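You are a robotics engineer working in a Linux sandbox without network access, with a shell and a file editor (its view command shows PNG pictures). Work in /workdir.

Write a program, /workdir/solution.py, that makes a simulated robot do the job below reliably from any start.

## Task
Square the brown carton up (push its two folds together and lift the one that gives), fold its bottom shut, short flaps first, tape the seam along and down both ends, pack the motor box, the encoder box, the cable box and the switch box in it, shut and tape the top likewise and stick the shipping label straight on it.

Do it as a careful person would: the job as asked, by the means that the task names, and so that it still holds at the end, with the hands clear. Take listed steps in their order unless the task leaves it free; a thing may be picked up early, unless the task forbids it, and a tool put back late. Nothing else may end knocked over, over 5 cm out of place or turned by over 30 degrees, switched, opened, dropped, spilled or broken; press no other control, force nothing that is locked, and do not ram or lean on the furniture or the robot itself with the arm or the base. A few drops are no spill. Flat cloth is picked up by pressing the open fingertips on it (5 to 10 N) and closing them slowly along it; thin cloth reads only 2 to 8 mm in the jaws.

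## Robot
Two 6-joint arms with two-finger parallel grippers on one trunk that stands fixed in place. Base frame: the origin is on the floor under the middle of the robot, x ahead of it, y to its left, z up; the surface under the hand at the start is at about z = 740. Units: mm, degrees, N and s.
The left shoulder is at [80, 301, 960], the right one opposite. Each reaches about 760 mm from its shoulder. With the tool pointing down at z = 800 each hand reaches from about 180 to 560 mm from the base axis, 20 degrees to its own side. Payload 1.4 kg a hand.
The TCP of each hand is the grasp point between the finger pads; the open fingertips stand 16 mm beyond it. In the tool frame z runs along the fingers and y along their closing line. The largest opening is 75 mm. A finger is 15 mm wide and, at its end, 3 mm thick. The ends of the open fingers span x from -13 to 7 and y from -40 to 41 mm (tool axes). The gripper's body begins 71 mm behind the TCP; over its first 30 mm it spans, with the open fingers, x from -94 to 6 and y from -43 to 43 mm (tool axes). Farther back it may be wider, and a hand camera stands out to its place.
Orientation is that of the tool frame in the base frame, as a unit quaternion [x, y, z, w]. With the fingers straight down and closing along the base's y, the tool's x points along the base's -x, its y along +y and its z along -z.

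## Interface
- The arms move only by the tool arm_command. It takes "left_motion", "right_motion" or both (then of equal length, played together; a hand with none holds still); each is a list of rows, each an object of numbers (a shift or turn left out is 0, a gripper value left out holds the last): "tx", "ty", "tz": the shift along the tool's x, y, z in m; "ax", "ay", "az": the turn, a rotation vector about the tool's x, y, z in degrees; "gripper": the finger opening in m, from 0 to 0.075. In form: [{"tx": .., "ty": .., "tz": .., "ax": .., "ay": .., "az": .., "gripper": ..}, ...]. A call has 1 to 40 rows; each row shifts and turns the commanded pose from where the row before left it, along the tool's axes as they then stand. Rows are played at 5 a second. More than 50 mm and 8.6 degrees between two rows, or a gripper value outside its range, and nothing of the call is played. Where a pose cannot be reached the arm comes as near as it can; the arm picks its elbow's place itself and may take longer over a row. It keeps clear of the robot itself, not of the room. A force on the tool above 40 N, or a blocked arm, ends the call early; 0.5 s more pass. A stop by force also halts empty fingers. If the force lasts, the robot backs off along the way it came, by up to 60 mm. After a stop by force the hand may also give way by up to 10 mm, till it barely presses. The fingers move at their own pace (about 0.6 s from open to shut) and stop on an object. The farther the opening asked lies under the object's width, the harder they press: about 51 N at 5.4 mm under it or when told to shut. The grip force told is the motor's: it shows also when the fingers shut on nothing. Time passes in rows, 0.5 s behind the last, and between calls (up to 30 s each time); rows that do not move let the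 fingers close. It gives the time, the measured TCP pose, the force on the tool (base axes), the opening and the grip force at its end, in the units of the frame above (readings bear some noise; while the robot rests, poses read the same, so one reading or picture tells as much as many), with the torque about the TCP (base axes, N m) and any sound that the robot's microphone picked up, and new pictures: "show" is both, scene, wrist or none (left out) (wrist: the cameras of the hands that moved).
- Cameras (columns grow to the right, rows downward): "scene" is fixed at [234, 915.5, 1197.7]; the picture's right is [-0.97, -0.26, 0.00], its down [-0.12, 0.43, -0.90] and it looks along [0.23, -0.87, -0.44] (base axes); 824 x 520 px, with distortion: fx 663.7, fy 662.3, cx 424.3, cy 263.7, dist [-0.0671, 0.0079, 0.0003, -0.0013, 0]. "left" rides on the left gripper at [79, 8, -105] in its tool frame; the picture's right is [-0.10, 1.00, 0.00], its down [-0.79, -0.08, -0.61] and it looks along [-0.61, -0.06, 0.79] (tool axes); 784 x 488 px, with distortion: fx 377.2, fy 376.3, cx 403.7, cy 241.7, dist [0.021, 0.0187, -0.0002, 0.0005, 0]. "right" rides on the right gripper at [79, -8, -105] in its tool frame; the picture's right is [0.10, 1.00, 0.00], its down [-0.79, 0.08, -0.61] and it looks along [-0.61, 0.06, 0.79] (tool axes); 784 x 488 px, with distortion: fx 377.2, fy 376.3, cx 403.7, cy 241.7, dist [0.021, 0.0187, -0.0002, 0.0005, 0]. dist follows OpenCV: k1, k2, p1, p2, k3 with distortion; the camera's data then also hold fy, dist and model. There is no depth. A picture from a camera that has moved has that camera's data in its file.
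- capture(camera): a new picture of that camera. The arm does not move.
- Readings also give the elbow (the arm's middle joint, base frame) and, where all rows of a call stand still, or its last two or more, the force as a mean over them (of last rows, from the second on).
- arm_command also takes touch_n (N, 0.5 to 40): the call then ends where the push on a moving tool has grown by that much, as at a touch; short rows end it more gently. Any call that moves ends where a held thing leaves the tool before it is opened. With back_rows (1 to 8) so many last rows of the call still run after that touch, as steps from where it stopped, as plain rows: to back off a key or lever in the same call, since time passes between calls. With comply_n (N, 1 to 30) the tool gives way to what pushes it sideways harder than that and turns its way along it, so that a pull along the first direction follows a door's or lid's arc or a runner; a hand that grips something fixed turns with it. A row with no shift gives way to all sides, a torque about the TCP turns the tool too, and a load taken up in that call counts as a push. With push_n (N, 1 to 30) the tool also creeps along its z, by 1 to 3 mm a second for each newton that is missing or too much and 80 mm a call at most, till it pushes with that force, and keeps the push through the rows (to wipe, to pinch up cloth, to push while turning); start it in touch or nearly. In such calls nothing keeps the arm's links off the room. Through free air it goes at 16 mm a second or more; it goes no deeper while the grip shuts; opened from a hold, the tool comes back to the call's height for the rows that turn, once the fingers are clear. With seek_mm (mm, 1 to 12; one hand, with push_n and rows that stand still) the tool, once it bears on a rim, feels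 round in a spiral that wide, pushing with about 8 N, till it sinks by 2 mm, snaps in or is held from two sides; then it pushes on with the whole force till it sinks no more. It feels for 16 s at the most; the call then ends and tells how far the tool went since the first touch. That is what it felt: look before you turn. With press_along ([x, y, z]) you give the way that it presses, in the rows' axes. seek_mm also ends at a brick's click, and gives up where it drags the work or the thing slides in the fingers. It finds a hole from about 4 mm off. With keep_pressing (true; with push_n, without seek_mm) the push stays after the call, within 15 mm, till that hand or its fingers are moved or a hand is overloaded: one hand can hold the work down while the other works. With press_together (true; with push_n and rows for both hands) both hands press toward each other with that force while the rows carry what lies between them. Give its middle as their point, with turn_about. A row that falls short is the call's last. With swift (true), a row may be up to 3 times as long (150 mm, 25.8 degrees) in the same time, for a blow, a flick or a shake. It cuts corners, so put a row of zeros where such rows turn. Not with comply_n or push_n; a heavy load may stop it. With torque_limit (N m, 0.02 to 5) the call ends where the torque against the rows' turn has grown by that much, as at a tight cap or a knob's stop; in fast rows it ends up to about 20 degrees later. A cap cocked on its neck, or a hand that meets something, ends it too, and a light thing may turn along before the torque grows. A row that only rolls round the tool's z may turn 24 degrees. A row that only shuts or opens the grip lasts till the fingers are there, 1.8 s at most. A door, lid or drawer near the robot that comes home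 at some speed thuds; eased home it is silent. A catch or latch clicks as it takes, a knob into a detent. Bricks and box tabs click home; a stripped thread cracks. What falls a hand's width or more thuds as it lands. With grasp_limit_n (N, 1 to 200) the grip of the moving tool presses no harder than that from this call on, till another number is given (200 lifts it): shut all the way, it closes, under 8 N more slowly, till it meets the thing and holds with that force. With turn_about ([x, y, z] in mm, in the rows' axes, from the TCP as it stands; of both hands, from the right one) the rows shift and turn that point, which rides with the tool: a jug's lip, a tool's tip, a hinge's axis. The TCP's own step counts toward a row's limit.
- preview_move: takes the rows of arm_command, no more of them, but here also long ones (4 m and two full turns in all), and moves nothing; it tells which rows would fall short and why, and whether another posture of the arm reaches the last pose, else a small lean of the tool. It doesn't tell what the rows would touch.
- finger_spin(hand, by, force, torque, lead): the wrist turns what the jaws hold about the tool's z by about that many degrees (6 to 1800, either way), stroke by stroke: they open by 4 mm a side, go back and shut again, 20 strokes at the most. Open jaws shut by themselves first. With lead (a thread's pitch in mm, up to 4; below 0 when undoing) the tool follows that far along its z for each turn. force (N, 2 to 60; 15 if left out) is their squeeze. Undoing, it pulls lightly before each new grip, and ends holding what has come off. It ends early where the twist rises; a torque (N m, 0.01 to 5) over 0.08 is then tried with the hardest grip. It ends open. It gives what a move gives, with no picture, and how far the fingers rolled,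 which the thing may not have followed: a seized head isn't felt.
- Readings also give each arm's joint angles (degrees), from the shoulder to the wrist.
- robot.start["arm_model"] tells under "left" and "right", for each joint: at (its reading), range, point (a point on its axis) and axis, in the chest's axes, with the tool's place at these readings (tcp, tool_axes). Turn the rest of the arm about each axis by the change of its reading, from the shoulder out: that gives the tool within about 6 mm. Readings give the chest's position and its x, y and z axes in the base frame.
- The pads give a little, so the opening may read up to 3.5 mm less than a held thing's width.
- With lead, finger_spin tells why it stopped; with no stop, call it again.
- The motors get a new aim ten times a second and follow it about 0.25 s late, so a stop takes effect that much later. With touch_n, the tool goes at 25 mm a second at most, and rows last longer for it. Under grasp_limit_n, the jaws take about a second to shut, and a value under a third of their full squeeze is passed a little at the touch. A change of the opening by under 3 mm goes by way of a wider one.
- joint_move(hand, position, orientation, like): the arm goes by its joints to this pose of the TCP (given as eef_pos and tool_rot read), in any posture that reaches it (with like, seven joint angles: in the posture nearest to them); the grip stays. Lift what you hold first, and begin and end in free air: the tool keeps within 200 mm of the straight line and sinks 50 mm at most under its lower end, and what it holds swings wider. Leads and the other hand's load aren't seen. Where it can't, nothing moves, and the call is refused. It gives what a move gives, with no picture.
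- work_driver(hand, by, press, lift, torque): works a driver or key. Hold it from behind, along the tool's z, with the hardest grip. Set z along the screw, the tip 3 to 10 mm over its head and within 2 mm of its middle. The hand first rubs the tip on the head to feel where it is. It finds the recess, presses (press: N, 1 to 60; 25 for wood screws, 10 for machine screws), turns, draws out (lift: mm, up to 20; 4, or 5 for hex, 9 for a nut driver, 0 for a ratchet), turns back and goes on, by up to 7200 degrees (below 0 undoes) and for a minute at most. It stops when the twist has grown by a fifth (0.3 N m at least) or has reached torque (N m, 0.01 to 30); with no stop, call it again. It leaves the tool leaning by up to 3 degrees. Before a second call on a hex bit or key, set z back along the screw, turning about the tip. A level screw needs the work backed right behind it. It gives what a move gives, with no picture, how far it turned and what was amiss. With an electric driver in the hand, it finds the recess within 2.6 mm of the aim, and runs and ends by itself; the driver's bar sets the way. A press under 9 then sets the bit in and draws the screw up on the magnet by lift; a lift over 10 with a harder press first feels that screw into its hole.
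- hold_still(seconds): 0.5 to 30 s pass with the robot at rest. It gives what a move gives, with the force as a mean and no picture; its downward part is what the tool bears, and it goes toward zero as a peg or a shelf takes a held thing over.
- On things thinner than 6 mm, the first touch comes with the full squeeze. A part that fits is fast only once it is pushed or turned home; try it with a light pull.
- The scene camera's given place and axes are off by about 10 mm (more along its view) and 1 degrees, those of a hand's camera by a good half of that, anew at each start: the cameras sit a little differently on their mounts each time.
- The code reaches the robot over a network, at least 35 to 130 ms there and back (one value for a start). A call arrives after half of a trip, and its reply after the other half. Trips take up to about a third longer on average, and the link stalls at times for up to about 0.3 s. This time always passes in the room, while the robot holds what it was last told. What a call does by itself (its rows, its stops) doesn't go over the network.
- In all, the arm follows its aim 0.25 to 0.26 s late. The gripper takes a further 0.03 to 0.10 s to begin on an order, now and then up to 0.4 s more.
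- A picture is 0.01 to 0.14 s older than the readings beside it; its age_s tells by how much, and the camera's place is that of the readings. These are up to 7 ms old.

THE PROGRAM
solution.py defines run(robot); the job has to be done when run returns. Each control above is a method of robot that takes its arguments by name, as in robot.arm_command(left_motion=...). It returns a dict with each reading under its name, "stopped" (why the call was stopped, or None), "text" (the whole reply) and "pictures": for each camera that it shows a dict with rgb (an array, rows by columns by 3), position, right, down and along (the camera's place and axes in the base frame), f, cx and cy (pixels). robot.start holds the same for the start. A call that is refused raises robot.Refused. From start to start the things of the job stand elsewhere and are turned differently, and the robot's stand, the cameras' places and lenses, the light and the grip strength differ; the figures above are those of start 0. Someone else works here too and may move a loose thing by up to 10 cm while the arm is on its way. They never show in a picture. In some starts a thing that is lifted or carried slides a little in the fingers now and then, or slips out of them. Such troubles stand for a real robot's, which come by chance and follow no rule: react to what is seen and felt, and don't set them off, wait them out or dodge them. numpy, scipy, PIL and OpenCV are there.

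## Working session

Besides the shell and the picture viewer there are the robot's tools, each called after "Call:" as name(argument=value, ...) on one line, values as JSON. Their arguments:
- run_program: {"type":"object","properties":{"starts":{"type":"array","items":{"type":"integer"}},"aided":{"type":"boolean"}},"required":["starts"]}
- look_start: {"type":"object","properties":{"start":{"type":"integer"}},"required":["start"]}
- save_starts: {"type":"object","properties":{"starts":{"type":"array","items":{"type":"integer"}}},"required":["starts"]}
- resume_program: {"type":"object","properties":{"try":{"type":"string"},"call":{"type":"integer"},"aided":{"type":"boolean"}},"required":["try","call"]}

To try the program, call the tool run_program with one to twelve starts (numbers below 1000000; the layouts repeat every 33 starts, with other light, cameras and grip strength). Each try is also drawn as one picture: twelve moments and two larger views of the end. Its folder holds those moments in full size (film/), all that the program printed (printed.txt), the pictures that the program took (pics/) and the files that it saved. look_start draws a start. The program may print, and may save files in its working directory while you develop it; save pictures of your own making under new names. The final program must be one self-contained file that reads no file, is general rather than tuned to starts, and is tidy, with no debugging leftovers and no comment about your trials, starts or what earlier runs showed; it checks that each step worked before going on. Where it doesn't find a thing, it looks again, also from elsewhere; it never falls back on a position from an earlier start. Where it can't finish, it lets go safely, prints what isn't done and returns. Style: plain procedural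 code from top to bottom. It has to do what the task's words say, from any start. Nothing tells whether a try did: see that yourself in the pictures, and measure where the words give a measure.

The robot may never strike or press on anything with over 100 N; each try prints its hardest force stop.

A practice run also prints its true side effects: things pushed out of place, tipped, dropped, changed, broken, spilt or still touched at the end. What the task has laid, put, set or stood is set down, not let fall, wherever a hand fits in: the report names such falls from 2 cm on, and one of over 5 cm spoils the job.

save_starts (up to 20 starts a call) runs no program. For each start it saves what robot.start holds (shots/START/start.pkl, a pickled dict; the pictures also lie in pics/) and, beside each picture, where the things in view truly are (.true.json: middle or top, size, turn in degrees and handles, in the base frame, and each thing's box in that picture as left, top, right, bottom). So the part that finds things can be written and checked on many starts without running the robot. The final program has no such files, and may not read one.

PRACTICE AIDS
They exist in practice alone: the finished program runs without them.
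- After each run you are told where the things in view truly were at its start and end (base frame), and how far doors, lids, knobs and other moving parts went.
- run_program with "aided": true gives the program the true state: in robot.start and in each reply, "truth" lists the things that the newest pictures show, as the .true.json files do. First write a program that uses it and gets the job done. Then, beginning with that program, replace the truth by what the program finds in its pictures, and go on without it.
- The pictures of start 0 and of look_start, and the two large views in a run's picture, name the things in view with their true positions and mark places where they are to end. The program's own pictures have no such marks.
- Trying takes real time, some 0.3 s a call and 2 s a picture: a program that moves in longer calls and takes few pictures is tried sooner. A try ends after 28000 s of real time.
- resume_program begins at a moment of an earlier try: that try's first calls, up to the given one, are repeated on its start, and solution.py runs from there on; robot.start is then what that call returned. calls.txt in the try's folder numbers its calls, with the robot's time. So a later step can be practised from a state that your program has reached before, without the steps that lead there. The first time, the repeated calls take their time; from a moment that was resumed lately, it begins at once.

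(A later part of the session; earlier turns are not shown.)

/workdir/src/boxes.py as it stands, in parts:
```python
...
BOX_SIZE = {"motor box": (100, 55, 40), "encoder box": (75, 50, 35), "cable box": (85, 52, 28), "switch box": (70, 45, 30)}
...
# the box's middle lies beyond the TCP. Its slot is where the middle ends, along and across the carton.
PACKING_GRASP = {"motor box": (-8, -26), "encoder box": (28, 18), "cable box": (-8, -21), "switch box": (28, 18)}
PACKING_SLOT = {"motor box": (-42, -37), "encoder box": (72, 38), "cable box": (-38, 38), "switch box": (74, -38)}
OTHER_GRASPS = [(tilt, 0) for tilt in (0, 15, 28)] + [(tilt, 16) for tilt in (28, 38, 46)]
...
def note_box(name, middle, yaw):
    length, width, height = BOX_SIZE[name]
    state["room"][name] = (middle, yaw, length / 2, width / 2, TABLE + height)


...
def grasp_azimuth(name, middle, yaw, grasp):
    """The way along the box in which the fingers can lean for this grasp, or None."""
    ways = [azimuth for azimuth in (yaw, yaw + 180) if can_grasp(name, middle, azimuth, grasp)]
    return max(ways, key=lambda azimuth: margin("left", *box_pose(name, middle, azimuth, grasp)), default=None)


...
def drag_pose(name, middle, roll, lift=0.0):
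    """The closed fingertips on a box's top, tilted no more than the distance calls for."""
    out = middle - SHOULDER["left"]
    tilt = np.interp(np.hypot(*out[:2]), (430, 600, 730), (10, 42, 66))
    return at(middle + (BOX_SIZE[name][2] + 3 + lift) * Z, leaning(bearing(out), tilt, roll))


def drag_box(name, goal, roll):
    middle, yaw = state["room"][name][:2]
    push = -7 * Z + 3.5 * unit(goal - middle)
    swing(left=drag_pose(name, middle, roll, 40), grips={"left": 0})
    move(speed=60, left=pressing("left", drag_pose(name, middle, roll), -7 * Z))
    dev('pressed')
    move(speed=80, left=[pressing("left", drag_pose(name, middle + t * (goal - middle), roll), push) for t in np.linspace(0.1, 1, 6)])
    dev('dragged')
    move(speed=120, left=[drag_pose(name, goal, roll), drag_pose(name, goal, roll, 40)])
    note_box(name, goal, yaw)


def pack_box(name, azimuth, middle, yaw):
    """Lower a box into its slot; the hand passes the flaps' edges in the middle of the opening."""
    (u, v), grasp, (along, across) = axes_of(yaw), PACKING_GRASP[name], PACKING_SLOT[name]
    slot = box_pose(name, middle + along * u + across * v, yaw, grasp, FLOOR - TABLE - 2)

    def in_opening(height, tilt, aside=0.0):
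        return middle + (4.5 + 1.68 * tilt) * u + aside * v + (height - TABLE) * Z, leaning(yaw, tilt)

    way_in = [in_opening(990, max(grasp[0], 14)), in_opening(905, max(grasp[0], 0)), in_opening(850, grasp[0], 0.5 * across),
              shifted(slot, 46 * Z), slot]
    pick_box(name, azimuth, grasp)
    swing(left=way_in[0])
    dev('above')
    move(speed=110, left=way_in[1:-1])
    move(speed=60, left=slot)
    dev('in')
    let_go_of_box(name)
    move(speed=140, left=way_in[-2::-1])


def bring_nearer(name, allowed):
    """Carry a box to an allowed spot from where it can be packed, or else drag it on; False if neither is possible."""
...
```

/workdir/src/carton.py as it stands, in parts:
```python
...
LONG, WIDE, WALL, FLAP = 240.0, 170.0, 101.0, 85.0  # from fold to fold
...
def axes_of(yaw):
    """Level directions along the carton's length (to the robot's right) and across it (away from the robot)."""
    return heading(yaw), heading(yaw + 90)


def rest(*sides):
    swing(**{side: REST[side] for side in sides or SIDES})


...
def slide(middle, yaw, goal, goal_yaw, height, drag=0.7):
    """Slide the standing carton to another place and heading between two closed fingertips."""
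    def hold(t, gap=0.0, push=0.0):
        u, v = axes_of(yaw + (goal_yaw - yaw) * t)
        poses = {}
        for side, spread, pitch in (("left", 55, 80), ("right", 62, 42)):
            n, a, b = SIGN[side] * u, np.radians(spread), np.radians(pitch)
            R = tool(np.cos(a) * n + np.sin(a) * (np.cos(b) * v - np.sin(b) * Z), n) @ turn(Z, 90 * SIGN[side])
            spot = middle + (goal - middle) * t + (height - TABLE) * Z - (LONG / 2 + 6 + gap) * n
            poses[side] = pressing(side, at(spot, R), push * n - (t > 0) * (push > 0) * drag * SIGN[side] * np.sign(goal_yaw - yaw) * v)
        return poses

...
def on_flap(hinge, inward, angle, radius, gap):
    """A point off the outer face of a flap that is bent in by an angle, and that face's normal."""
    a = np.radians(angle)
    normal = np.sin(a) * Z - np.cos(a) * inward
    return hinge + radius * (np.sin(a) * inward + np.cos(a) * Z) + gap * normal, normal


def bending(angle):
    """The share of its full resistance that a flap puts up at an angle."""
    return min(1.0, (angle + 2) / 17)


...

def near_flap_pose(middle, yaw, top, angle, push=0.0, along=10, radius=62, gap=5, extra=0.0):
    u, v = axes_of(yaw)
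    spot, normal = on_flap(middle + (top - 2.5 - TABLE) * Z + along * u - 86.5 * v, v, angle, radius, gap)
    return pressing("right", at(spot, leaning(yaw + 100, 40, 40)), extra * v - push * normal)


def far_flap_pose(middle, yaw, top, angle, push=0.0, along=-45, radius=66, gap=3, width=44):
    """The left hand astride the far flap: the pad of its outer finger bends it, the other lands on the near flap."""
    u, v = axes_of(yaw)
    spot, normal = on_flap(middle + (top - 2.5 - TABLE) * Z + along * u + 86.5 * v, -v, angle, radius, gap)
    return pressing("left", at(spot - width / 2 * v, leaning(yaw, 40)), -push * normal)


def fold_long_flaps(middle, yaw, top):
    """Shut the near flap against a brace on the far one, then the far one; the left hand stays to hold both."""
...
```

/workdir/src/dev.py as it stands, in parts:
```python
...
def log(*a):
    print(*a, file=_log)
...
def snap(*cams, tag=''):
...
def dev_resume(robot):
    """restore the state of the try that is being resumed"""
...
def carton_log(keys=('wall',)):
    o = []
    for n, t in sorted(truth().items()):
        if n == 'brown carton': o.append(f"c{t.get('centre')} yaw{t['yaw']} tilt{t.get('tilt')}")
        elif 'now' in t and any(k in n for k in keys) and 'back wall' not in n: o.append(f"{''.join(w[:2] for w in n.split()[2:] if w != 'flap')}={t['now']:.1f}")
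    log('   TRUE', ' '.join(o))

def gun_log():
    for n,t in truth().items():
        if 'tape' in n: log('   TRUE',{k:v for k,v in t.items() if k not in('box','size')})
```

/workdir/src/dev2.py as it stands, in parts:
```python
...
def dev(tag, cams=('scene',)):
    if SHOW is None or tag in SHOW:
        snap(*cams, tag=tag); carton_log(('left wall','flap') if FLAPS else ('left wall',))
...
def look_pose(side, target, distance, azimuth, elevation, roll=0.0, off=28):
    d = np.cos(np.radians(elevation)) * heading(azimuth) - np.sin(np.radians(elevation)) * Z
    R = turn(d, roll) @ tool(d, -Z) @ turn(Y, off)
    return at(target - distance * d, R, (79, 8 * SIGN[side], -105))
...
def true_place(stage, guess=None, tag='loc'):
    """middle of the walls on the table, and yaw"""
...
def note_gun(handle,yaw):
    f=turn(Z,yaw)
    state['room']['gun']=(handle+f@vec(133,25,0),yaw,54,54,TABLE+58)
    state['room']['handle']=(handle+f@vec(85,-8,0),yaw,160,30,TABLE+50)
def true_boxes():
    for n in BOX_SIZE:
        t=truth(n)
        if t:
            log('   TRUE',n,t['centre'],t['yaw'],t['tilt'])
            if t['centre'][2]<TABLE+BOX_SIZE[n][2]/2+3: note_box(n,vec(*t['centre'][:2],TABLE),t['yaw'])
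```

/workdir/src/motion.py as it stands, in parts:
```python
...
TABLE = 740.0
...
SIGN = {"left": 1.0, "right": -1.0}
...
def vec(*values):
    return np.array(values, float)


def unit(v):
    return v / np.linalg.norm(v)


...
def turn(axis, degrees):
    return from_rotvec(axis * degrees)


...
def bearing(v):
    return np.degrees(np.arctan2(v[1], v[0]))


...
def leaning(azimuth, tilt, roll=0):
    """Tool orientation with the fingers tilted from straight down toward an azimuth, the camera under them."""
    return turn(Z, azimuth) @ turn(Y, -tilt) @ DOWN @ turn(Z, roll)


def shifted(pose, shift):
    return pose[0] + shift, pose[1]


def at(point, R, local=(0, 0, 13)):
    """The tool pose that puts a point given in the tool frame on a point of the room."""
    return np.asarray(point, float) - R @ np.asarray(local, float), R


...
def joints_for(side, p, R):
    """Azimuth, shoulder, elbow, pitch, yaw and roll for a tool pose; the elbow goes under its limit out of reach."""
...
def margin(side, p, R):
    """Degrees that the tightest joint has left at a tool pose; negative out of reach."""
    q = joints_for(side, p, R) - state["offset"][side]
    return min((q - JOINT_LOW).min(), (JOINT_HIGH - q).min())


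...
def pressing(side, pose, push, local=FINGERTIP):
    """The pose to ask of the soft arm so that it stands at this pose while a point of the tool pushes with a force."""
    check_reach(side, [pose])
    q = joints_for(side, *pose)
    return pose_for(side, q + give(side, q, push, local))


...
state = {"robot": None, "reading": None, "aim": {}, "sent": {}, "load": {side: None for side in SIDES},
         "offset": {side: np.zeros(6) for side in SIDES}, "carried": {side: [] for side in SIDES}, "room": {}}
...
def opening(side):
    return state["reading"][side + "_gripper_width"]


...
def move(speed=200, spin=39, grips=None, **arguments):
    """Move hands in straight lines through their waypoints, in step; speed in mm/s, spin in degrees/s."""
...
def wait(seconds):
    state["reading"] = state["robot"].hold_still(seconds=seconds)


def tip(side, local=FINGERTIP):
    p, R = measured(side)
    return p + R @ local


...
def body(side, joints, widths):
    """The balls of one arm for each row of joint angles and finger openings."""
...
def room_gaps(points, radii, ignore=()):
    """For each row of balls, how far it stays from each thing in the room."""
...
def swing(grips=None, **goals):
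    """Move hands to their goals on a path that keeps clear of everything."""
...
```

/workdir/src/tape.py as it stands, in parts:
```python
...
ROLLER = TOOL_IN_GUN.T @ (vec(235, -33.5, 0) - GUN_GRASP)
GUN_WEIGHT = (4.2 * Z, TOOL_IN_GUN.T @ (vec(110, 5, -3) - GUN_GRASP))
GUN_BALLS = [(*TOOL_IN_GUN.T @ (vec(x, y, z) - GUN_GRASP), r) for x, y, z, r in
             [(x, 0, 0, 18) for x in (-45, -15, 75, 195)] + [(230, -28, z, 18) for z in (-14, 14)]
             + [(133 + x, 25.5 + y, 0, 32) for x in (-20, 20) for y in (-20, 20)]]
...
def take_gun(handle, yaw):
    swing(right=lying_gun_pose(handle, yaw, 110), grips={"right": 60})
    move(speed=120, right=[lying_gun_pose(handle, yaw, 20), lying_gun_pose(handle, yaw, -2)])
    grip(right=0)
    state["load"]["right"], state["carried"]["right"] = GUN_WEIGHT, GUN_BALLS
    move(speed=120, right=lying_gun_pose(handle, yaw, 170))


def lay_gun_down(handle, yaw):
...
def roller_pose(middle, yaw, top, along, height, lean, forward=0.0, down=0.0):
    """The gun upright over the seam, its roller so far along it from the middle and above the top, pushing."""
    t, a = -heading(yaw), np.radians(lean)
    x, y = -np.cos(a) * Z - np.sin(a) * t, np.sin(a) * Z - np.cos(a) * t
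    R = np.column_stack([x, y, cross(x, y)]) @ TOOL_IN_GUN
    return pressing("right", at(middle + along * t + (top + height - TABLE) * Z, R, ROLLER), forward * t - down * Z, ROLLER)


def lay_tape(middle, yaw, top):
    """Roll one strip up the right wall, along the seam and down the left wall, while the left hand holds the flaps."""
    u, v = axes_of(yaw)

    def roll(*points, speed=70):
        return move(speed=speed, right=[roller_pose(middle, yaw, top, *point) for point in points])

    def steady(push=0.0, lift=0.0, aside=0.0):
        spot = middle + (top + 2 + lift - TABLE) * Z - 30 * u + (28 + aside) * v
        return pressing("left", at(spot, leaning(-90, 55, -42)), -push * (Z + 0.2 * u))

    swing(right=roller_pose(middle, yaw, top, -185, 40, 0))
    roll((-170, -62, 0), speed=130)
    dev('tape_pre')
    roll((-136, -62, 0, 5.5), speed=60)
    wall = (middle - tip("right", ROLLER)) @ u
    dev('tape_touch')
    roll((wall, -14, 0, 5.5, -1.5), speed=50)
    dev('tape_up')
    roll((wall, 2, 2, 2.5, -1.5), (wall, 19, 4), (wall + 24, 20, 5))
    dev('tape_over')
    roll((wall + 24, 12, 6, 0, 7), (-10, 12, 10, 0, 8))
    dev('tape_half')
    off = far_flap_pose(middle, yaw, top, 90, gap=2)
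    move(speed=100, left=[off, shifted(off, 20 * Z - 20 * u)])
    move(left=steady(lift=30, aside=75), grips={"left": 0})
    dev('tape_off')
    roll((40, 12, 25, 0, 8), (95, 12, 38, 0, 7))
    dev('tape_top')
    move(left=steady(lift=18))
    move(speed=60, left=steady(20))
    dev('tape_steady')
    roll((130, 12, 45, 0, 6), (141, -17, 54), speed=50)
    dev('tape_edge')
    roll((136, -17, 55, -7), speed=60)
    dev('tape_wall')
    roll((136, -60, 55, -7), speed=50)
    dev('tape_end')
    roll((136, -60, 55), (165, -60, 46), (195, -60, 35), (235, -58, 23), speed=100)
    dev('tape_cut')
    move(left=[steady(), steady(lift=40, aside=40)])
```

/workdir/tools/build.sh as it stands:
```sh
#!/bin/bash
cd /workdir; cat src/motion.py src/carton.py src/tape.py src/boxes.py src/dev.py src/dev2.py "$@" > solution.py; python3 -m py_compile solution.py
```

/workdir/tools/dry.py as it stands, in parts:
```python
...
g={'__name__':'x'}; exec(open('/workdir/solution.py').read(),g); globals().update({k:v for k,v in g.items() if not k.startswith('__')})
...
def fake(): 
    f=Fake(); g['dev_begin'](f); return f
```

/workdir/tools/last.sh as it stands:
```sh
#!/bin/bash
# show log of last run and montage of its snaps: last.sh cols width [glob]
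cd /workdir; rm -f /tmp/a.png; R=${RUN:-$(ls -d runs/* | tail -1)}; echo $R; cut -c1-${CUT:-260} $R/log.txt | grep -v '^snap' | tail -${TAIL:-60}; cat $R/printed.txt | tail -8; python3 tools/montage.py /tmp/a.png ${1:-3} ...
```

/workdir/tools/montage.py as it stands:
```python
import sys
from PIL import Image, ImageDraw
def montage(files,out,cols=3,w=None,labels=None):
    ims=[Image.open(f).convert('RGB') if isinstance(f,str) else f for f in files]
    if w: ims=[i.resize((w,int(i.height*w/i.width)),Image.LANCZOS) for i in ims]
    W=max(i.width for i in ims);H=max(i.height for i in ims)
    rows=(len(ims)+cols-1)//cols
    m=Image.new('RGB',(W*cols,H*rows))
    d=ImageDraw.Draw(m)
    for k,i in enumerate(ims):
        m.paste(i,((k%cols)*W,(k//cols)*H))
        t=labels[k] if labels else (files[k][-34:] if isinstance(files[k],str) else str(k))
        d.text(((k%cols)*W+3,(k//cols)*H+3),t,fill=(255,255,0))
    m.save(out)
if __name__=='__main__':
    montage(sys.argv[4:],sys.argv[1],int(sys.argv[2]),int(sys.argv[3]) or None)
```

```bash
cd /workdir; python3 - <<'EOF'
s=open('src/carton.py').read()
s=s.replace('''for side, spread, pitch in (("left", 55, 80), ("right", 62, 42)):''','''for side, spread, pitch, roll in (("left", 55, 95, 90), ("right", 62, 42, -60)):''').replace("turn(Z, 90 * SIGN[side])","turn(Z, roll)")
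s=s.replace('''def near_flap_pose(''','''def fold_top_short_flaps(middle, yaw):
    """The packed carton stands firm, so the left hand bends one short flap after the other, as far as the boxes allow."""
    u, _ = axes_of(yaw)
    for inward, tilts in ((-u, (46, 30, 26)), (u, (22, 26, 18))):
        def hand(angle, push=0.0, radius=60, gap=8):
            tilt = np.interp(angle, (0, 80, 125), tilts)
            hooked = 22 * max(0, np.sin(np.radians(tilt - angle))) * (inward @ u < 0)
            spot, normal = on_flap(middle + (841.5 - TABLE) * Z - LONG / 2 * inward, inward, angle, radius, gap + hooked)
            return pressing("left", at(spot, leaning(yaw, tilt), (-3, 0, 13)), -push * normal)

        swing(left=shifted(hand(0, gap=20), 75 * Z), grips={"left": 0})
        move(speed=130, left=hand(0, gap=20))
        dev('pre')
        move(speed=100, left=[hand(angle, 4.3 * bending(angle)) for angle in (0, *np.linspace(12, 125, 9))])
        dev('short')
        wait(5)
        move(speed=130, left=[hand(angle) for angle in (105, 88, 70)] + [shifted(hand(60), 110 * Z)])
        dev('rest')


def near_flap_pose(''')
open('src/carton.py','w').write(s)
s=open('src/boxes.py').read()
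s=s.replace('''{"motor box": (-8, -26), "encoder box": (28, 18), "cable box": (-8, -21), "switch box": (28, 18)}''','''{"motor box": (15, -38), "cable box": (15, -31), "switch box": (28, 19), "encoder box": (28, 18)}''')
s=s.replace('''{"motor box": (-42, -37), "encoder box": (72, 38), "cable box": (-38, 38), "switch box": (74, -38)}''','''{"motor box": (-24, -34), "cable box": (-17, 35), "switch box": (80, -35), "encoder box": (78, 35)}''')
s=s.replace('''[in_opening(990, max(grasp[0], 14)), in_opening(905, max(grasp[0], 0)), in_opening(850, grasp[0], 0.5 * across),
              shifted(slot, 46 * Z), slot]''','''[in_opening(995, 28), in_opening(900, grasp[0]), in_opening(850, grasp[0], 0.5 * across), shifted(slot, 44 * Z), slot]''')
s=s.replace('''    return at(middle + (BOX_SIZE[name][2] + 3 + lift) * Z, leaning(bearing(out), tilt, roll))''','''    R = leaning(bearing(out), tilt, roll)
    return at(middle + (BOX_SIZE[name][2] + lift) * Z, R, (5 if R[2, 0] < 0 else -11, 0, 15))''')
a=s.index('    push = -7 * Z'); b=s.index('    note_box(name, goal, yaw)')
s=s[:a]+'''    way = unit(goal - middle)

    def on_top(t, lift=0.0, push=0.0, pull=0.0):
        return pressing("left", drag_pose(name, middle + t * (goal - middle) - 11 * way, roll, lift), pull * way - push * Z)

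    swing(left=on_top(0, 35), grips={"left": 0})
    move(speed=60, left=[on_top(0, -6), on_top(0, 0, 7)])
    dev('pressed')
    move(speed=80, left=[on_top(t, 0, 7, 3.5) for t in np.linspace(0.1, 1, 6)])
    dev('dragged')
    move(speed=120, left=[on_top(1), on_top(1, 35)])
'''+s[b:]
open('src/boxes.py','w').write(s)
EOF
cat > exp/p14.py <<'EOF'
def run(robot):
    global SHOW,OTHER_GRASPS
    dev_resume(robot); state['robot'].quiet=False; SHOW=('slid',)
    note_gun(vec(351,-445,TABLE),49)
    m,yaw=state['room']['carton'][:2]; ts=vec(405,-50,TABLE)
    slide(m,yaw,ts,-37,822); state['room']['carton']=(ts,-37,124,89,930)
    m,yaw=true_place('upright',ts); log(m,yaw); gun_log()
    swing(right=(vec(250,-420,1040),leaning(0,25)))
    def see():
        swing(left=look_pose('left',vec(520,330,750),400,0,56),grips={'left':75}); snap('left',tag='boxes'); true_boxes()
    def pack(n):
        az=grasp_azimuth(n,*state['room'][n][:2],PACKING_GRASP[n]); log('PACK',n,az)
        if az is not None: pack_box(n,az,m,yaw); snap('left',tag='out'); true_boxes(); carton_log(('xx',))
    pack('motor box')
    SHOW=('pressed',)
    keep=OTHER_GRASPS; OTHER_GRASPS=[]
    log(bring_nearer('cable box',lambda p:p[1]>250),state['room']['cable box']); see()
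    log(bring_nearer('switch box',lambda p:p[1]>250),state['room']['switch box']); see()
EOF
tools/build.sh exp/p14.py
```

```text
(no output)
```

Call:
resume_program(try="064_start4", call=154, aided=true)

```text
start 4: the program ran to its end; ended at 356 s after 34 calls; force stops 0; side effects: none; picture: runs/066_start4/film.png
truly, at the start (base frame, mm): brown carton middle [430.0, 105.0, 742.0], turned -90.0 degrees; motor box middle [492.0, 329.0, 760.0], turned -51.0 degrees; brown carton inside top [385.0, 105.0, 828.0], turned -90.0 degrees; encoder box middle [512.0, 459.0, 757.0], turned -89.0 degrees; cable box middle [634.0, 184.0, 754.0], turned -118.0 degrees; switch box middle [625.0, 440.0, 755.0], turned 146.0 degrees; shipping label middle [625.0, -335.0, 815.0], turned -90.0 degrees; tennis ball middle [360.0, 500.0, 777.0], turned -90.0 degrees; brown carton back bottom flap middle [336.0, -65.0, 752.0], turned to 0.0 degrees (shut 90.0, open 0.0); brown carton right bottom flap middle [340.0, -100.0, 745.0], turned to -0.0 degrees (shut 90.0, open 0.0); white dish middle [360.0, 500.0, 751.0], turned -90.0 degrees; brown carton back wall middle [430.0, -65.0, 752.0], turned to 178.0 degrees (shut 90.0, open 0.0); brown carton front bottom flap middle [336.0, 105.0, 742.0], turned to 0.0 degrees (shut 90.0, open 0.0); brown carton right wall middle [430.0, -100.0, 745.0], turned to 2.0 degrees (shut 90.0, open 0.0); blue shorts middle [26.0, 643.0, 766.0], its own corners (two of the hem, then the upper outer ends) [[76.0, 628.0, 741.0], [-6.0, 598.0, 741.0], [-17.0, 655.0, 761.0], [-9.0, 674.0, 741.0]], the middle of its top edge [-56.0, 623.0, 759.0], 28% lying open; brown carton left bottom flap middle [340.0, 140.0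, 749.0], turned to 0.0 degrees (shut 90.0, open 0.0)
truly, at the end (base frame, mm): brown carton middle [448.0, 18.0, 792.0], turned -39.0 degrees; encoder box middle [512.0, 459.0, 757.0], turned -89.0 degrees; cable box middle [419.0, 304.0, 754.0], turned -106.0 degrees; switch box middle [524.0, 341.0, 755.0], turned 137.0 degrees; shipping label middle [625.0, -335.0, 815.0], turned -90.0 degrees; tennis ball middle [360.0, 500.0, 777.0], turned -90.0 degrees; white dish middle [360.0, 500.0, 751.0], turned -90.0 degrees; brown carton left top flap middle [300.0, 26.0, 882.0], turned to -1.3 degrees (shut 90.0, open 0.0); brown carton front top flap middle [448.0, 17.0, 886.0], turned to 0.6 degrees (shut 90.0, open 0.0); red tape gun middle [399.0, -363.0, 769.0], turned 49.0 degrees; brown carton back top flap middle [343.0, -120.0, 886.0], turned to 0.6 degrees (shut 90.0, open 0.0); brown carton left wall middle [301.0, 26.0, 792.0], turned to 87.8 degrees (shut 90.0, open 0.0); brown carton left bottom flap middle [336.0, 0.0, 746.0], turned to 89.9 degrees (shut 90.0, open 0.0); brown carton back wall middle [343.0, -120.0, 792.0], turned to 92.2 degrees (shut 90.0, open 0.0); brown carton right top flap middle [489.0, -128.0, 882.0], turned to 1.4 degrees (shut 90.0, open 0.0)
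truly, parts that move: brown carton back bottom flap turns from 90 (shut) to 0 (open) degrees: 0 at the start, 0 to 90.2 on the way, 90.1 at the end; brown carton right bottom flap turns from 90 (shut) to 0 (open) degrees: -0 at the start, -0 to 90 on the way, 89.9 at the end; brown carton back wall turns from 90 (shut) to 0 (open) degrees: 178 at the start, 92.2 to 178 on the way, 92.2 at the end; brown carton front bottom flap turns from 90 (shut) to 0 (open) degrees: 0 at the start, 0 to 90.2 on the way, 90.2 at the end; brown carton right wall turns from 90 (shut) to 0 (open) degrees: 2 at the start, 2 to 87.8 on the way, 87.8 at the end; brown carton left bottom flap turns from 90 (shut) to 0 (open) degrees: 0 at the start, 0 to 90 on the way, 89.9 at the end; brown carton left top flap turns from 90 (shut) to 0 (open) degrees: 1.1 at the start, -1.3 to 1.1 on the way, -1.3 at the end; brown carton back top flap turns from 90 (shut) to 0 (open) degrees: 0.8 at the start, 0.6 to 0.8 on the way, 0.6 at the end
```

```bash
cd /workdir; CUT=170 TAIL=70 tools/last.sh 4 400; tail -3 $(ls -d runs/* | tail -1)/calls.txt
```

```text
runs/066_start4
resumed /workdir/runs/064_start4/states.pkl 154
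#155 t=296.3 rt=7  L[382.1 192.5 834.3] e[-2.5  3.1  1.7] F[-4.7 -1.   0.7] w0.0 R[ 365.9 -133.2  829.8] e[ 1.9 -1.6  0.1] F[ 2.  -0.6  2.3] w0.0 
#156 t=297.9 rt=10  L[383.2 160.8 839.9] e[ 1.5 19.5 -2.5] F[-0.9  7.7  1.3] w0.0 R[ 366.1 -102.6  833.9] e[  3.6 -21.9 -12.4] F[-2.1 -6.6  2. ] w0.0 
#157 t=301.8 rt=17  L[301.5  31.7 838.1] e[-26.5  21.5 -27.2] F[-4.1  3.8  0.3] w0.0 R[ 507.6 -136.9  833.3] e[ 29.9 -19.9  -0.6] F[-0.6 -2.3 -0.6] w0.0 
   TRUE c[457.0, 24.0, 792.0] yaw-39.0 tilt90 lewa=87.8
#159 t=303.7 rt=22  L[277.9  47.6 834.9] e[-0.3  0.9  2.3] F[ 0.9 -0.4  0.1] w0.0 R[ 525.4 -151.8  829.6] e[-0.7  0.1 -0.1] F[ 6.9 -1.1 -1.5] w0.0 
#160 t=309.9 rt=30  L[ 297.3  159.4 1048.6] e[1.9 2.3 2.1] F[-2.1  1.2 -2.7] w75.1 R[ 295.7 -259.4 1047.4] e[ 0.3 -2.3  0.9] F[ 0.3  0.1 -0.2] w75.1 
   TRUE c[455.0, 24.0, 792.0] yaw-39.0 tilt90 babo=90.1 bato=0.8 frbo=90.2 frto=0.6 lebo=89.9 leto=1.1 lewa=87.8 ribo=89.9 rito=1.4
[400.2 -43.6 740. ] -39.0
   TRUE {'name': 'red tape gun', 'centre': [399.0, -363.0, 769.0], 'yaw': 49.0, 'tilt': 0, 'foot_top_z': [740.0, 798.0], 'handles': [[351.0, -445.0, 769.0]]}
#164 t=313.6 rt=39  R[ 249.9 -420.7 1037.6] e[-0.1 -0.7 -2.4] F[ 0.7 -0.7  0.3] w75.1 
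PACK motor box -51.0
#165 t=316.1 rt=43  L[514.8 298.7 819.9] e[-1.1 -0.7  3.9] F[-5.7 -0.1 -0.1] w75.1 
#166 t=317.2 rt=45  L[516.9 298.8 770.5] e[ 1.  -0.7  4.5] F[ 0.5 -0.1  0.9] w75.1 
#167 t=318.7 rt=48  L[517.4 299.4 770.6] e[ 1.4 -0.1  4.6] F[1.9 0.1 1.6] w54.7 
#168 t=320.0 rt=50  L[512.3 299.6 807. ] e[-3.7  0.2 -9. ] F[-4.4 -1.  -2.3] w54.7 
   LOW MARGIN left -2.1 [440.3 -76.  995. ] [-45.1  58.5  14.2  79.4   2.9  -5.4]
#169 t=323.4 rt=56  L[460.6 -50.9 989.4] e[20.3 25.2 -5.6] F[ 2.2 -1.6 -1.4] w54.7 left hand out of reach, approached as far as the arm can: row 13 (row 13: the arm can't
#170 t=326.0 rt=60  L[391.3 -77.4 812.7] e[ 1.6  1.5 -3.3] F[ 3.  -3.6 -2.3] w54.7 
#171 t=327.3 rt=62  L[393.4 -79.6 782.1] e[ 3.6 -0.7 10.1] F[-0.7  1.3  0.3] w54.7 
#172 t=328.3 rt=64  L[393.5 -80.2 781.3] e[ 3.8 -1.3  9.3] F[-0.3  1.6  0.5] w65.7 
   LOW MARGIN left -2.1 [440.3 -76.  995. ] [-45.1  58.5  14.2  79.4   2.9  -5.4]
#173 t=331.1 rt=68  L[438.3 -71.5 991. ] e[-2.   4.5 -4. ] F[ 4.2 -3.8  1.4] w65.7 
   TRUE encoder box [512.0, 459.0, 757.0] -89.0 0
   TRUE switch box [625.0, 440.0, 755.0] 146.0 0
   TRUE c[448.0, 18.0, 792.0] yaw-39.0 tilt90
   LOW MARGIN left 1.0 [ 461.8  -69.2 1026.1] [-43.6  54.1  17.3  74.4   4.7  -5.4]
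#175 t=334.8 rt=74  L[641.4 176.6 832. ] e[ 3.9 -3.2 14.5] F[ 5.  -0.9  0.2] w0.0 
#176 t=337.2 rt=77  L[633.2 179.5 779.5] e[36.3 -8.7 45. ] F[ 0.5 -1.5  4.1] w0.0 
   TRUE c[448.0, 18.0, 792.0] yaw-39.0 tilt90 lewa=87.8
#178 t=341.4 rt=84  L[428.4 299.2 781. ] e[29.9 -7.7 14.8] F[ 2.8 -1.5  6.5] w0.0 
#179 t=342.8 rt=85  L[436.9 297.6 819.3] e[-1.1 -0.9  0.7] F[ 0.8 -0.6 -0.2] w0.0 
True (array([426.2, 304. , 740. ]), -118.0, 42.5, 26.0, 768.0)
#180 t=344.4 rt=87  L[382.9 323.  984.4] e[-3.  1. -1.] F[ 3.8  0.1 -0.3] w74.5 
   TRUE encoder box [512.0, 459.0, 757.0] -89.0 0
   TRUE cable box [419.0, 304.0, 754.0] -106.0 0
   TRUE switch box [625.0, 440.0, 755.0] 146.0 0
#182 t=346.6 rt=91  L[625.7 444.2 825.6] e[-1.3 -2.1  5.9] F[-6.7 -0.6  1. ] w0.0 
#183 t=349.1 rt=93  L[623.9 444.  781.1] e[36.5  7.9 43.4] F[-4.  -1.2  5.8] w0.0 
   TRUE c[448.0, 18.0, 792.0] yaw-39.0 tilt90
#185 t=352.4 rt=101  L[529.1 343.1 782.7] e[39.4 11.7 26.7] F[3.5 1.3 5.9] w0.0 
#186 t=354.1 rt=104  L[532.9 347.9 820.4] e[-0.8 -0.9 -0.4] F[-3.7  0.1 -0.2] w0.0 
True (array([526., 341., 740.]), 146.0, 35.0, 22.5, 770.0)
#187 t=355.8 rt=107  L[385.5 323.4 984.4] e[-0.4  1.4 -1. ] F[-2.3  0.8 -0.7] w74.7 
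   TRUE encoder box [512.0, 459.0, 757.0] -89.0 0
   TRUE cable box [419.0, 304.0, 754.0] -106.0 0
   TRUE switch box [524.0, 341.0, 755.0] 137.0 0
186 354.1 s arm_command
187 355.8 s arm_command
188 355.9 s capture
```

```bash
cd /workdir; python3 - <<'EOF'
s=open('src/tape.py').read()
a=s.index('def lay_tape')
s=s[:a]+'''def lay_tape(middle, yaw, top):
    """Roll one strip up the right wall, along the seam and down the left wall, while the left hand holds the flaps."""
    u, v = axes_of(yaw)

    def roll(*points, speed=50):
        move(speed=speed, right=[roller_pose(middle, yaw, top, *point) for point in points])
        spot = tip("right", ROLLER)
        dev_roll(points[-1], middle, yaw, top)
        return (middle - spot) @ u, spot[2] - top

    def steady(push=0.0, lift=0.0, aside=0.0):
        spot = middle + (top + 2 + lift - TABLE) * Z - 30 * u + (28 + aside) * v
        return pressing("left", at(spot, leaning(-90, 55, -42)), -push * (Z + 0.2 * u))

    swing(right=roller_pose(middle, yaw, top, -185, 40, 0))
    _, height = roll((-170, -62, 0), speed=130)
    wall, _ = roll((-136, -124 - height, 0, 7), speed=60)
    _, height = roll((wall, -30, 0, 7, -0.5))
    roll((wall, -37 - height, 0, 7, -0.5))
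    dev('tape_up')
    along, _ = roll((wall - 6, -5, 0), (wall - 6, 22, 2), (wall + 11, 24, 4), speed=80)
    roll((2 * (wall + 9) - along, 12, 4, 0, 8))
    dev('tape_over')
    roll((-10, 12, 10, 0, 8), speed=60)
    dev('tape_half')
    off = far_flap_pose(middle, yaw, top, 90, gap=2)
    move(speed=100, left=[off, shifted(off, 20 * Z - 20 * u)])
    move(left=steady(lift=30, aside=75), grips={"left": 0})
    along, _ = roll((40, 12, 25, 0, 8), (95, 12, 38, 0, 8), speed=70)
    move(left=steady(lift=18))
    move(speed=60, left=steady(20))
    roll((95 + wall + 245 - along, 12, 42, 0, 8))
    dev('tape_edge')
    _, height = roll((wall + 247, 14, 44), (wall + 259, 22, 46), (wall + 280, 18, 50), (wall + 280, -14, 55), speed=80)
    roll((wall + 270, -30 - height, 55, -7))
    dev('tape_wall')
    roll((wall + 270, -66, 55, -7))
    dev('tape_end')
    roll((wall + 272, -60, 55), (165, -60, 46), (195, -60, 35), (235, -58, 23), speed=100)
    dev('tape_cut')
    move(left=[steady(), steady(lift=40, aside=40)])
'''
open('src/tape.py','w').write(s)
s=open('src/boxes.py').read()
s=s.replace("[in_opening(995, 28), in_opening(900, grasp[0])","[shifted(in_opening(985, grasp[0] + 6), -16 * u), in_opening(910, grasp[0])")
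open('src/boxes.py','w').write(s)
EOF
cat >> src/dev2.py <<'EOF'
def dev_roll(point,m,yaw,top):
    u,v=axes_of(yaw); r=tip('right',ROLLER)-m
    log('      ROLL',np.array(point),f's {-r@u:.0f} z {r[2]+TABLE-top:.0f} v {r@v:.0f}')
EOF
tools/build.sh exp/p14.py; cat > /tmp/d5.py <<'EOF'
exec(open('/workdir/tools/dry.py').read())
g['log']=lambda *a:None
rec={}; tag=['']
_p=g['play']
def play2(paths,grips=None,**o):
    if sys._getframe(1).f_code.co_name!='swing' or True:
        for s,path in paths.items():
            if sys._getframe(1).f_code.co_name=='swing': path=path[-1:]
            q=np.array([joints_for(s,*p) for p in path]); w=(grips or {}).get(s,opening(s))
            b,r=body(s,q,np.full(len(q),w)); keep=state['room']; state['room']={}; G=room_gaps(b,r).min(0); state['room']=keep
            m=min(margin(s,*p) for p in path); k=tag[0]+' '+s[0]; rec[k]=np.minimum(rec.get(k,999),[m,*G])
    return _p(paths,grips,**o)
g['play']=play2; g['check_reach']=lambda *a:None
def T(t): tag[0]=t
for ts,yaw in (((405,-50),-37),((400,-30),-37),((400,-30),-42),((405,-10),-37),((395,-20),-45)):
    f=fake(); ts=vec(*ts,TABLE); room=state['room']; room.clear(); rec.clear(); print(ts,yaw)
    T('slide'); slide(vec(400,20,TABLE),-90,ts,yaw,822); rest()
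    T('pack'); room['carton']=(ts,yaw,124,89,930)
    for n in PACKING_GRASP: note_box(n,vec(400,330,TABLE),0); pack_box(n,0,ts,yaw)
    T('short'); fold_top_short_flaps(ts,yaw)
    for top in (930,848):
        room['carton']=(ts,yaw,124,89,top+82); rest()
        T(f'long{top}'); fold_long_flaps(ts,yaw,top); room['carton']=(ts,yaw,124,89,top)
        goal=vec(400,-365,TABLE)-turn(Z,55)@vec(94,18,0)
        T('gun'); take_gun(goal,55); T(f'tape{top}'); lay_tape(ts,yaw,top); T('gun'); lay_gun_down(goal,55)
    print('  '.join(f'{k}:{v[0]:.0f}/{v[2]:.0f}' for k,v in rec.items()))
EOF
python3 /tmp/d5.py
```

```text
[405. -50. 740.] -37
slide l:15/20  slide r:14/67  pack l:-8/59  short l:-8/58  short r:14/117  long930 l:31/44  long930 r:29/96  gun r:14/117  tape930 r:19/28  tape930 l:37/52  gun l:15/117  long848 l:51/14  long848 r:43/67  tape848 r:19/-32  tape848 l:37/21
[400. -30. 740.] -37
slide l:15/18  slide r:14/67  pack l:11/72  short l:15/53  short r:14/117  long930 l:33/42  long930 r:31/91  gun r:14/117  tape930 r:19/26  tape930 l:36/50  gun l:15/117  long848 l:48/8  long848 r:41/61  tape848 r:19/-32  tape848 l:36/15
[400. -30. 740.] -42
slide l:15/22  slide r:14/67  pack l:11/72  short l:15/64  short r:14/117  long930 l:32/49  long930 r:34/80  gun r:14/117  tape930 r:17/38  tape930 l:36/56  gun l:15/117  long848 l:48/17  long848 r:37/48  tape848 r:17/-27  tape848 l:36/24
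[405. -10. 740.] -37
slide l:15/20  slide r:14/67  pack l:15/75  short l:15/58  short r:14/117  long930 l:33/45  long930 r:34/94  gun r:14/117  tape930 r:21/32  tape930 l:32/53  gun l:15/117  long848 l:46/10  long848 r:42/66  tape848 r:20/-32  tape848 l:35/18
[395. -20. 740.] -45
slide l:15/22  slide r:14/67  pack l:15/75  short l:15/65  short r:14/117  long930 l:32/50  long930 r:37/70  gun r:14/117  tape930 r:16/42  tape930 l:35/58  gun l:15/117  long848 l:45/17  long848 r:34/36  tape848 r:16/-27  tape848 l:36/25
```

```bash
cd /workdir; cat > /tmp/d6.py <<'EOF'
exec(open('/workdir/tools/dry.py').read())
f=fake(); state['load']['right']=GUN_WEIGHT; state['carried']['right']=GUN_BALLS
for ts,yaw in (((400,-30),-40),((420,-30),-42)):
  m=vec(*ts,TABLE); print(ts,yaw)
  for pt in ((110,12,42),(146,-14,55),(136,-66,55),(136,-66,50),(136,-66,45),(136,-66,40),(165,-60,46),(165,-60,38),(195,-60,35),(195,-60,28),(235,-58,23),(235,-58,15),(215,-30,30),(220,-20,20)):
    p=roller_pose(m,yaw,848,*pt); b,r=body('right',joints_for('right',*p)[None],np.array([22.]))
    G=np.array([room_gaps(b[:,i:i+1],r[i:i+1])[0] for i in range(len(r))]); i=G[:,1].argmin()
    state['room']={'c':(m,yaw,124,89,848)}; c=room_gaps(b[:,39:43],np.array([32.]*4))[0,2]; state['room']={}
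    print('  ',pt,p[0],'platform',G[i,1].round(),i,b[0,i],'table',G[:,0].min().round(),'roll-carton',c.round(),'margin',round(margin('right',*p)))
EOF
python3 /tmp/d6.py; grep -n "FIXTURES =" -A1 src/motion.py; python3 - <<'EOF'
import cv2,numpy as np
T=[]
for i in (17,24,0):
    im=cv2.imread(f'/workdir/shots/{i}/pics/000_scene.png'); T.append(cv2.resize((255*(im/255)**0.55).astype(np.uint8),None,fx=0.75,fy=0.75))
cv2.imwrite('/tmp/a.png',np.hstack(T))
EOF
```

```text
(400, -30) -40
   (110, 12, 42) [ 243.2  113.3 1023.6] platform 69.0 30 [191.7  -9.3 979.9] table 109.0 roll-carton 68.0 margin 45
   (146, -14, 55) [189.4 158.4 970.4] platform 19.0 30 [144.7  30.1 936.6] table 83.0 roll-carton 61.0 margin 33
   (136, -66, 55) [197.1 152.  918.4] platform -32.0 30 [152.4  23.7 884.6] table 31.0 roll-carton 25.0 margin 32
   (136, -66, 50) [206.6 144.  929.8] platform -24.0 30 [159.5  17.7 891.9] table 31.0 roll-carton 20.0 margin 35
   (136, -66, 45) [216.8 135.4 940. ] platform -14.0 30 [167.1  11.4 898.4] table 31.0 roll-carton 15.0 margin 38
   (136, -66, 40) [227.7 126.3 949.1] platform -4.0 30 [175.1   4.7 904. ] table 31.0 roll-carton 9.0 margin 41
   (165, -60, 46) [192.5 155.8 944.1] platform -15.0 30 [143.3  31.3 903.2] table 37.0 roll-carton 38.0 margin 36
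   (165, -60, 38) [210.  141.2 958.3] platform -6.0 30 [156.1  20.6 911.9] table 37.0 roll-carton 29.0 margin 41
   (195, -60, 35) [193.9 154.6 962.9] platform -3.0 30 [138.2  35.6 914.6] table 37.0 roll-carton 43.0 margin 39
   (195, -60, 28) [210.7 140.6 971.5] platform 2.0 30 [150.3  25.5 919.5] table 37.0 roll-carton 31.0 margin 44
   (235, -58, 23) [192.5 155.8 978. ] platform 6.0 30 [128.5  43.8 923.8] table 39.0 roll-carton 53.0 margin 43
   (235, -58, 15) [212.9 138.8 982.2] platform 7.0 30 [142.9  31.7 925.3] table 38.0 roll-carton 38.0 margin 45
   (215, -30, 30) [190.5 157.5 999.3] platform 30.0 30 [131.4  41.3 948.3] table 67.0 roll-carton 71.0 margin 40
   (220, -20, 20) [ 211.6  139.8 1018. ] platform 45.0 30 [145.4  29.6 962.7] table 77.0 roll-carton 66.0 margin 47
(420, -30) -42
   (110, 12, 42) [ 268.3  118.7 1023.6] platform 78.0 30 [212.6  -2.  979.9] table 109.0 roll-carton 68.0 margin 47
   (146, -14, 55) [216.1 165.7 970.4] platform 20.0 30 [167.   39.  936.6] table 83.0 roll-carton 61.0 margin 35
   (136, -66, 55) [223.6 159.  918.4] platform -10.0 30 [174.4  32.3 884.6] table 31.0 roll-carton 25.0 margin 33
   (136, -66, 50) [232.8 150.7 929.8] platform -3.0 30 [181.3  26.1 891.9] table 31.0 roll-carton 20.0 margin 36
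   (136, -66, 45) [242.7 141.7 940. ] platform 6.0 30 [188.7  19.5 898.4] table 31.0 roll-carton 15.0 margin 39
   (136, -66, 40) [253.3 132.2 949.1] platform 15.0 30 [196.4  12.5 904. ] table 31.0 roll-carton 9.0 margin 42
   (165, -60, 46) [219.1 163.  944.1] platform -12.0 30 [165.6  40.2 903.2] table 37.0 roll-carton 38.0 margin 37
   (165, -60, 38) [236.1 147.7 958.3] platform 3.0 30 [178.   29.1 911.9] table 37.0 roll-carton 29.0 margin 42
   (195, -60, 35) [220.5 161.7 962.9] platform -3.0 30 [160.6  44.7 914.6] table 37.0 roll-carton 43.0 margin 41
   (195, -60, 28) [236.8 147.1 971.5] platform 6.0 30 [172.4  34.2 919.5] table 37.0 roll-carton 31.0 margin 46
   (235, -58, 23) [219.1 163.  978. ] platform 6.0 30 [151.2  53.2 923.8] table 39.0 roll-carton 53.0 margin 45
   (235, -58, 15) [238.9 145.2 982.2] platform 9.0 30 [165.2  40.6 925.3] table 38.0 roll-carton 38.0 margin 48
   (215, -30, 30) [217.2 164.7 999.3] platform 30.0 30 [154.1  50.6 948.3] table 67.0 roll-carton 71.0 margin 42
   (220, -20, 20) [ 237.6  146.3 1018. ] platform 46.0 30 [167.6  38.4 962.7] table 77.0 roll-carton 66.0 margin 49
275:FIXTURES = {"table": (vec(500, 0, 0), 0, 600, 900, TABLE), "platform": (vec(0, 0, 0), 0, 156, 220, 890)}
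276-
```

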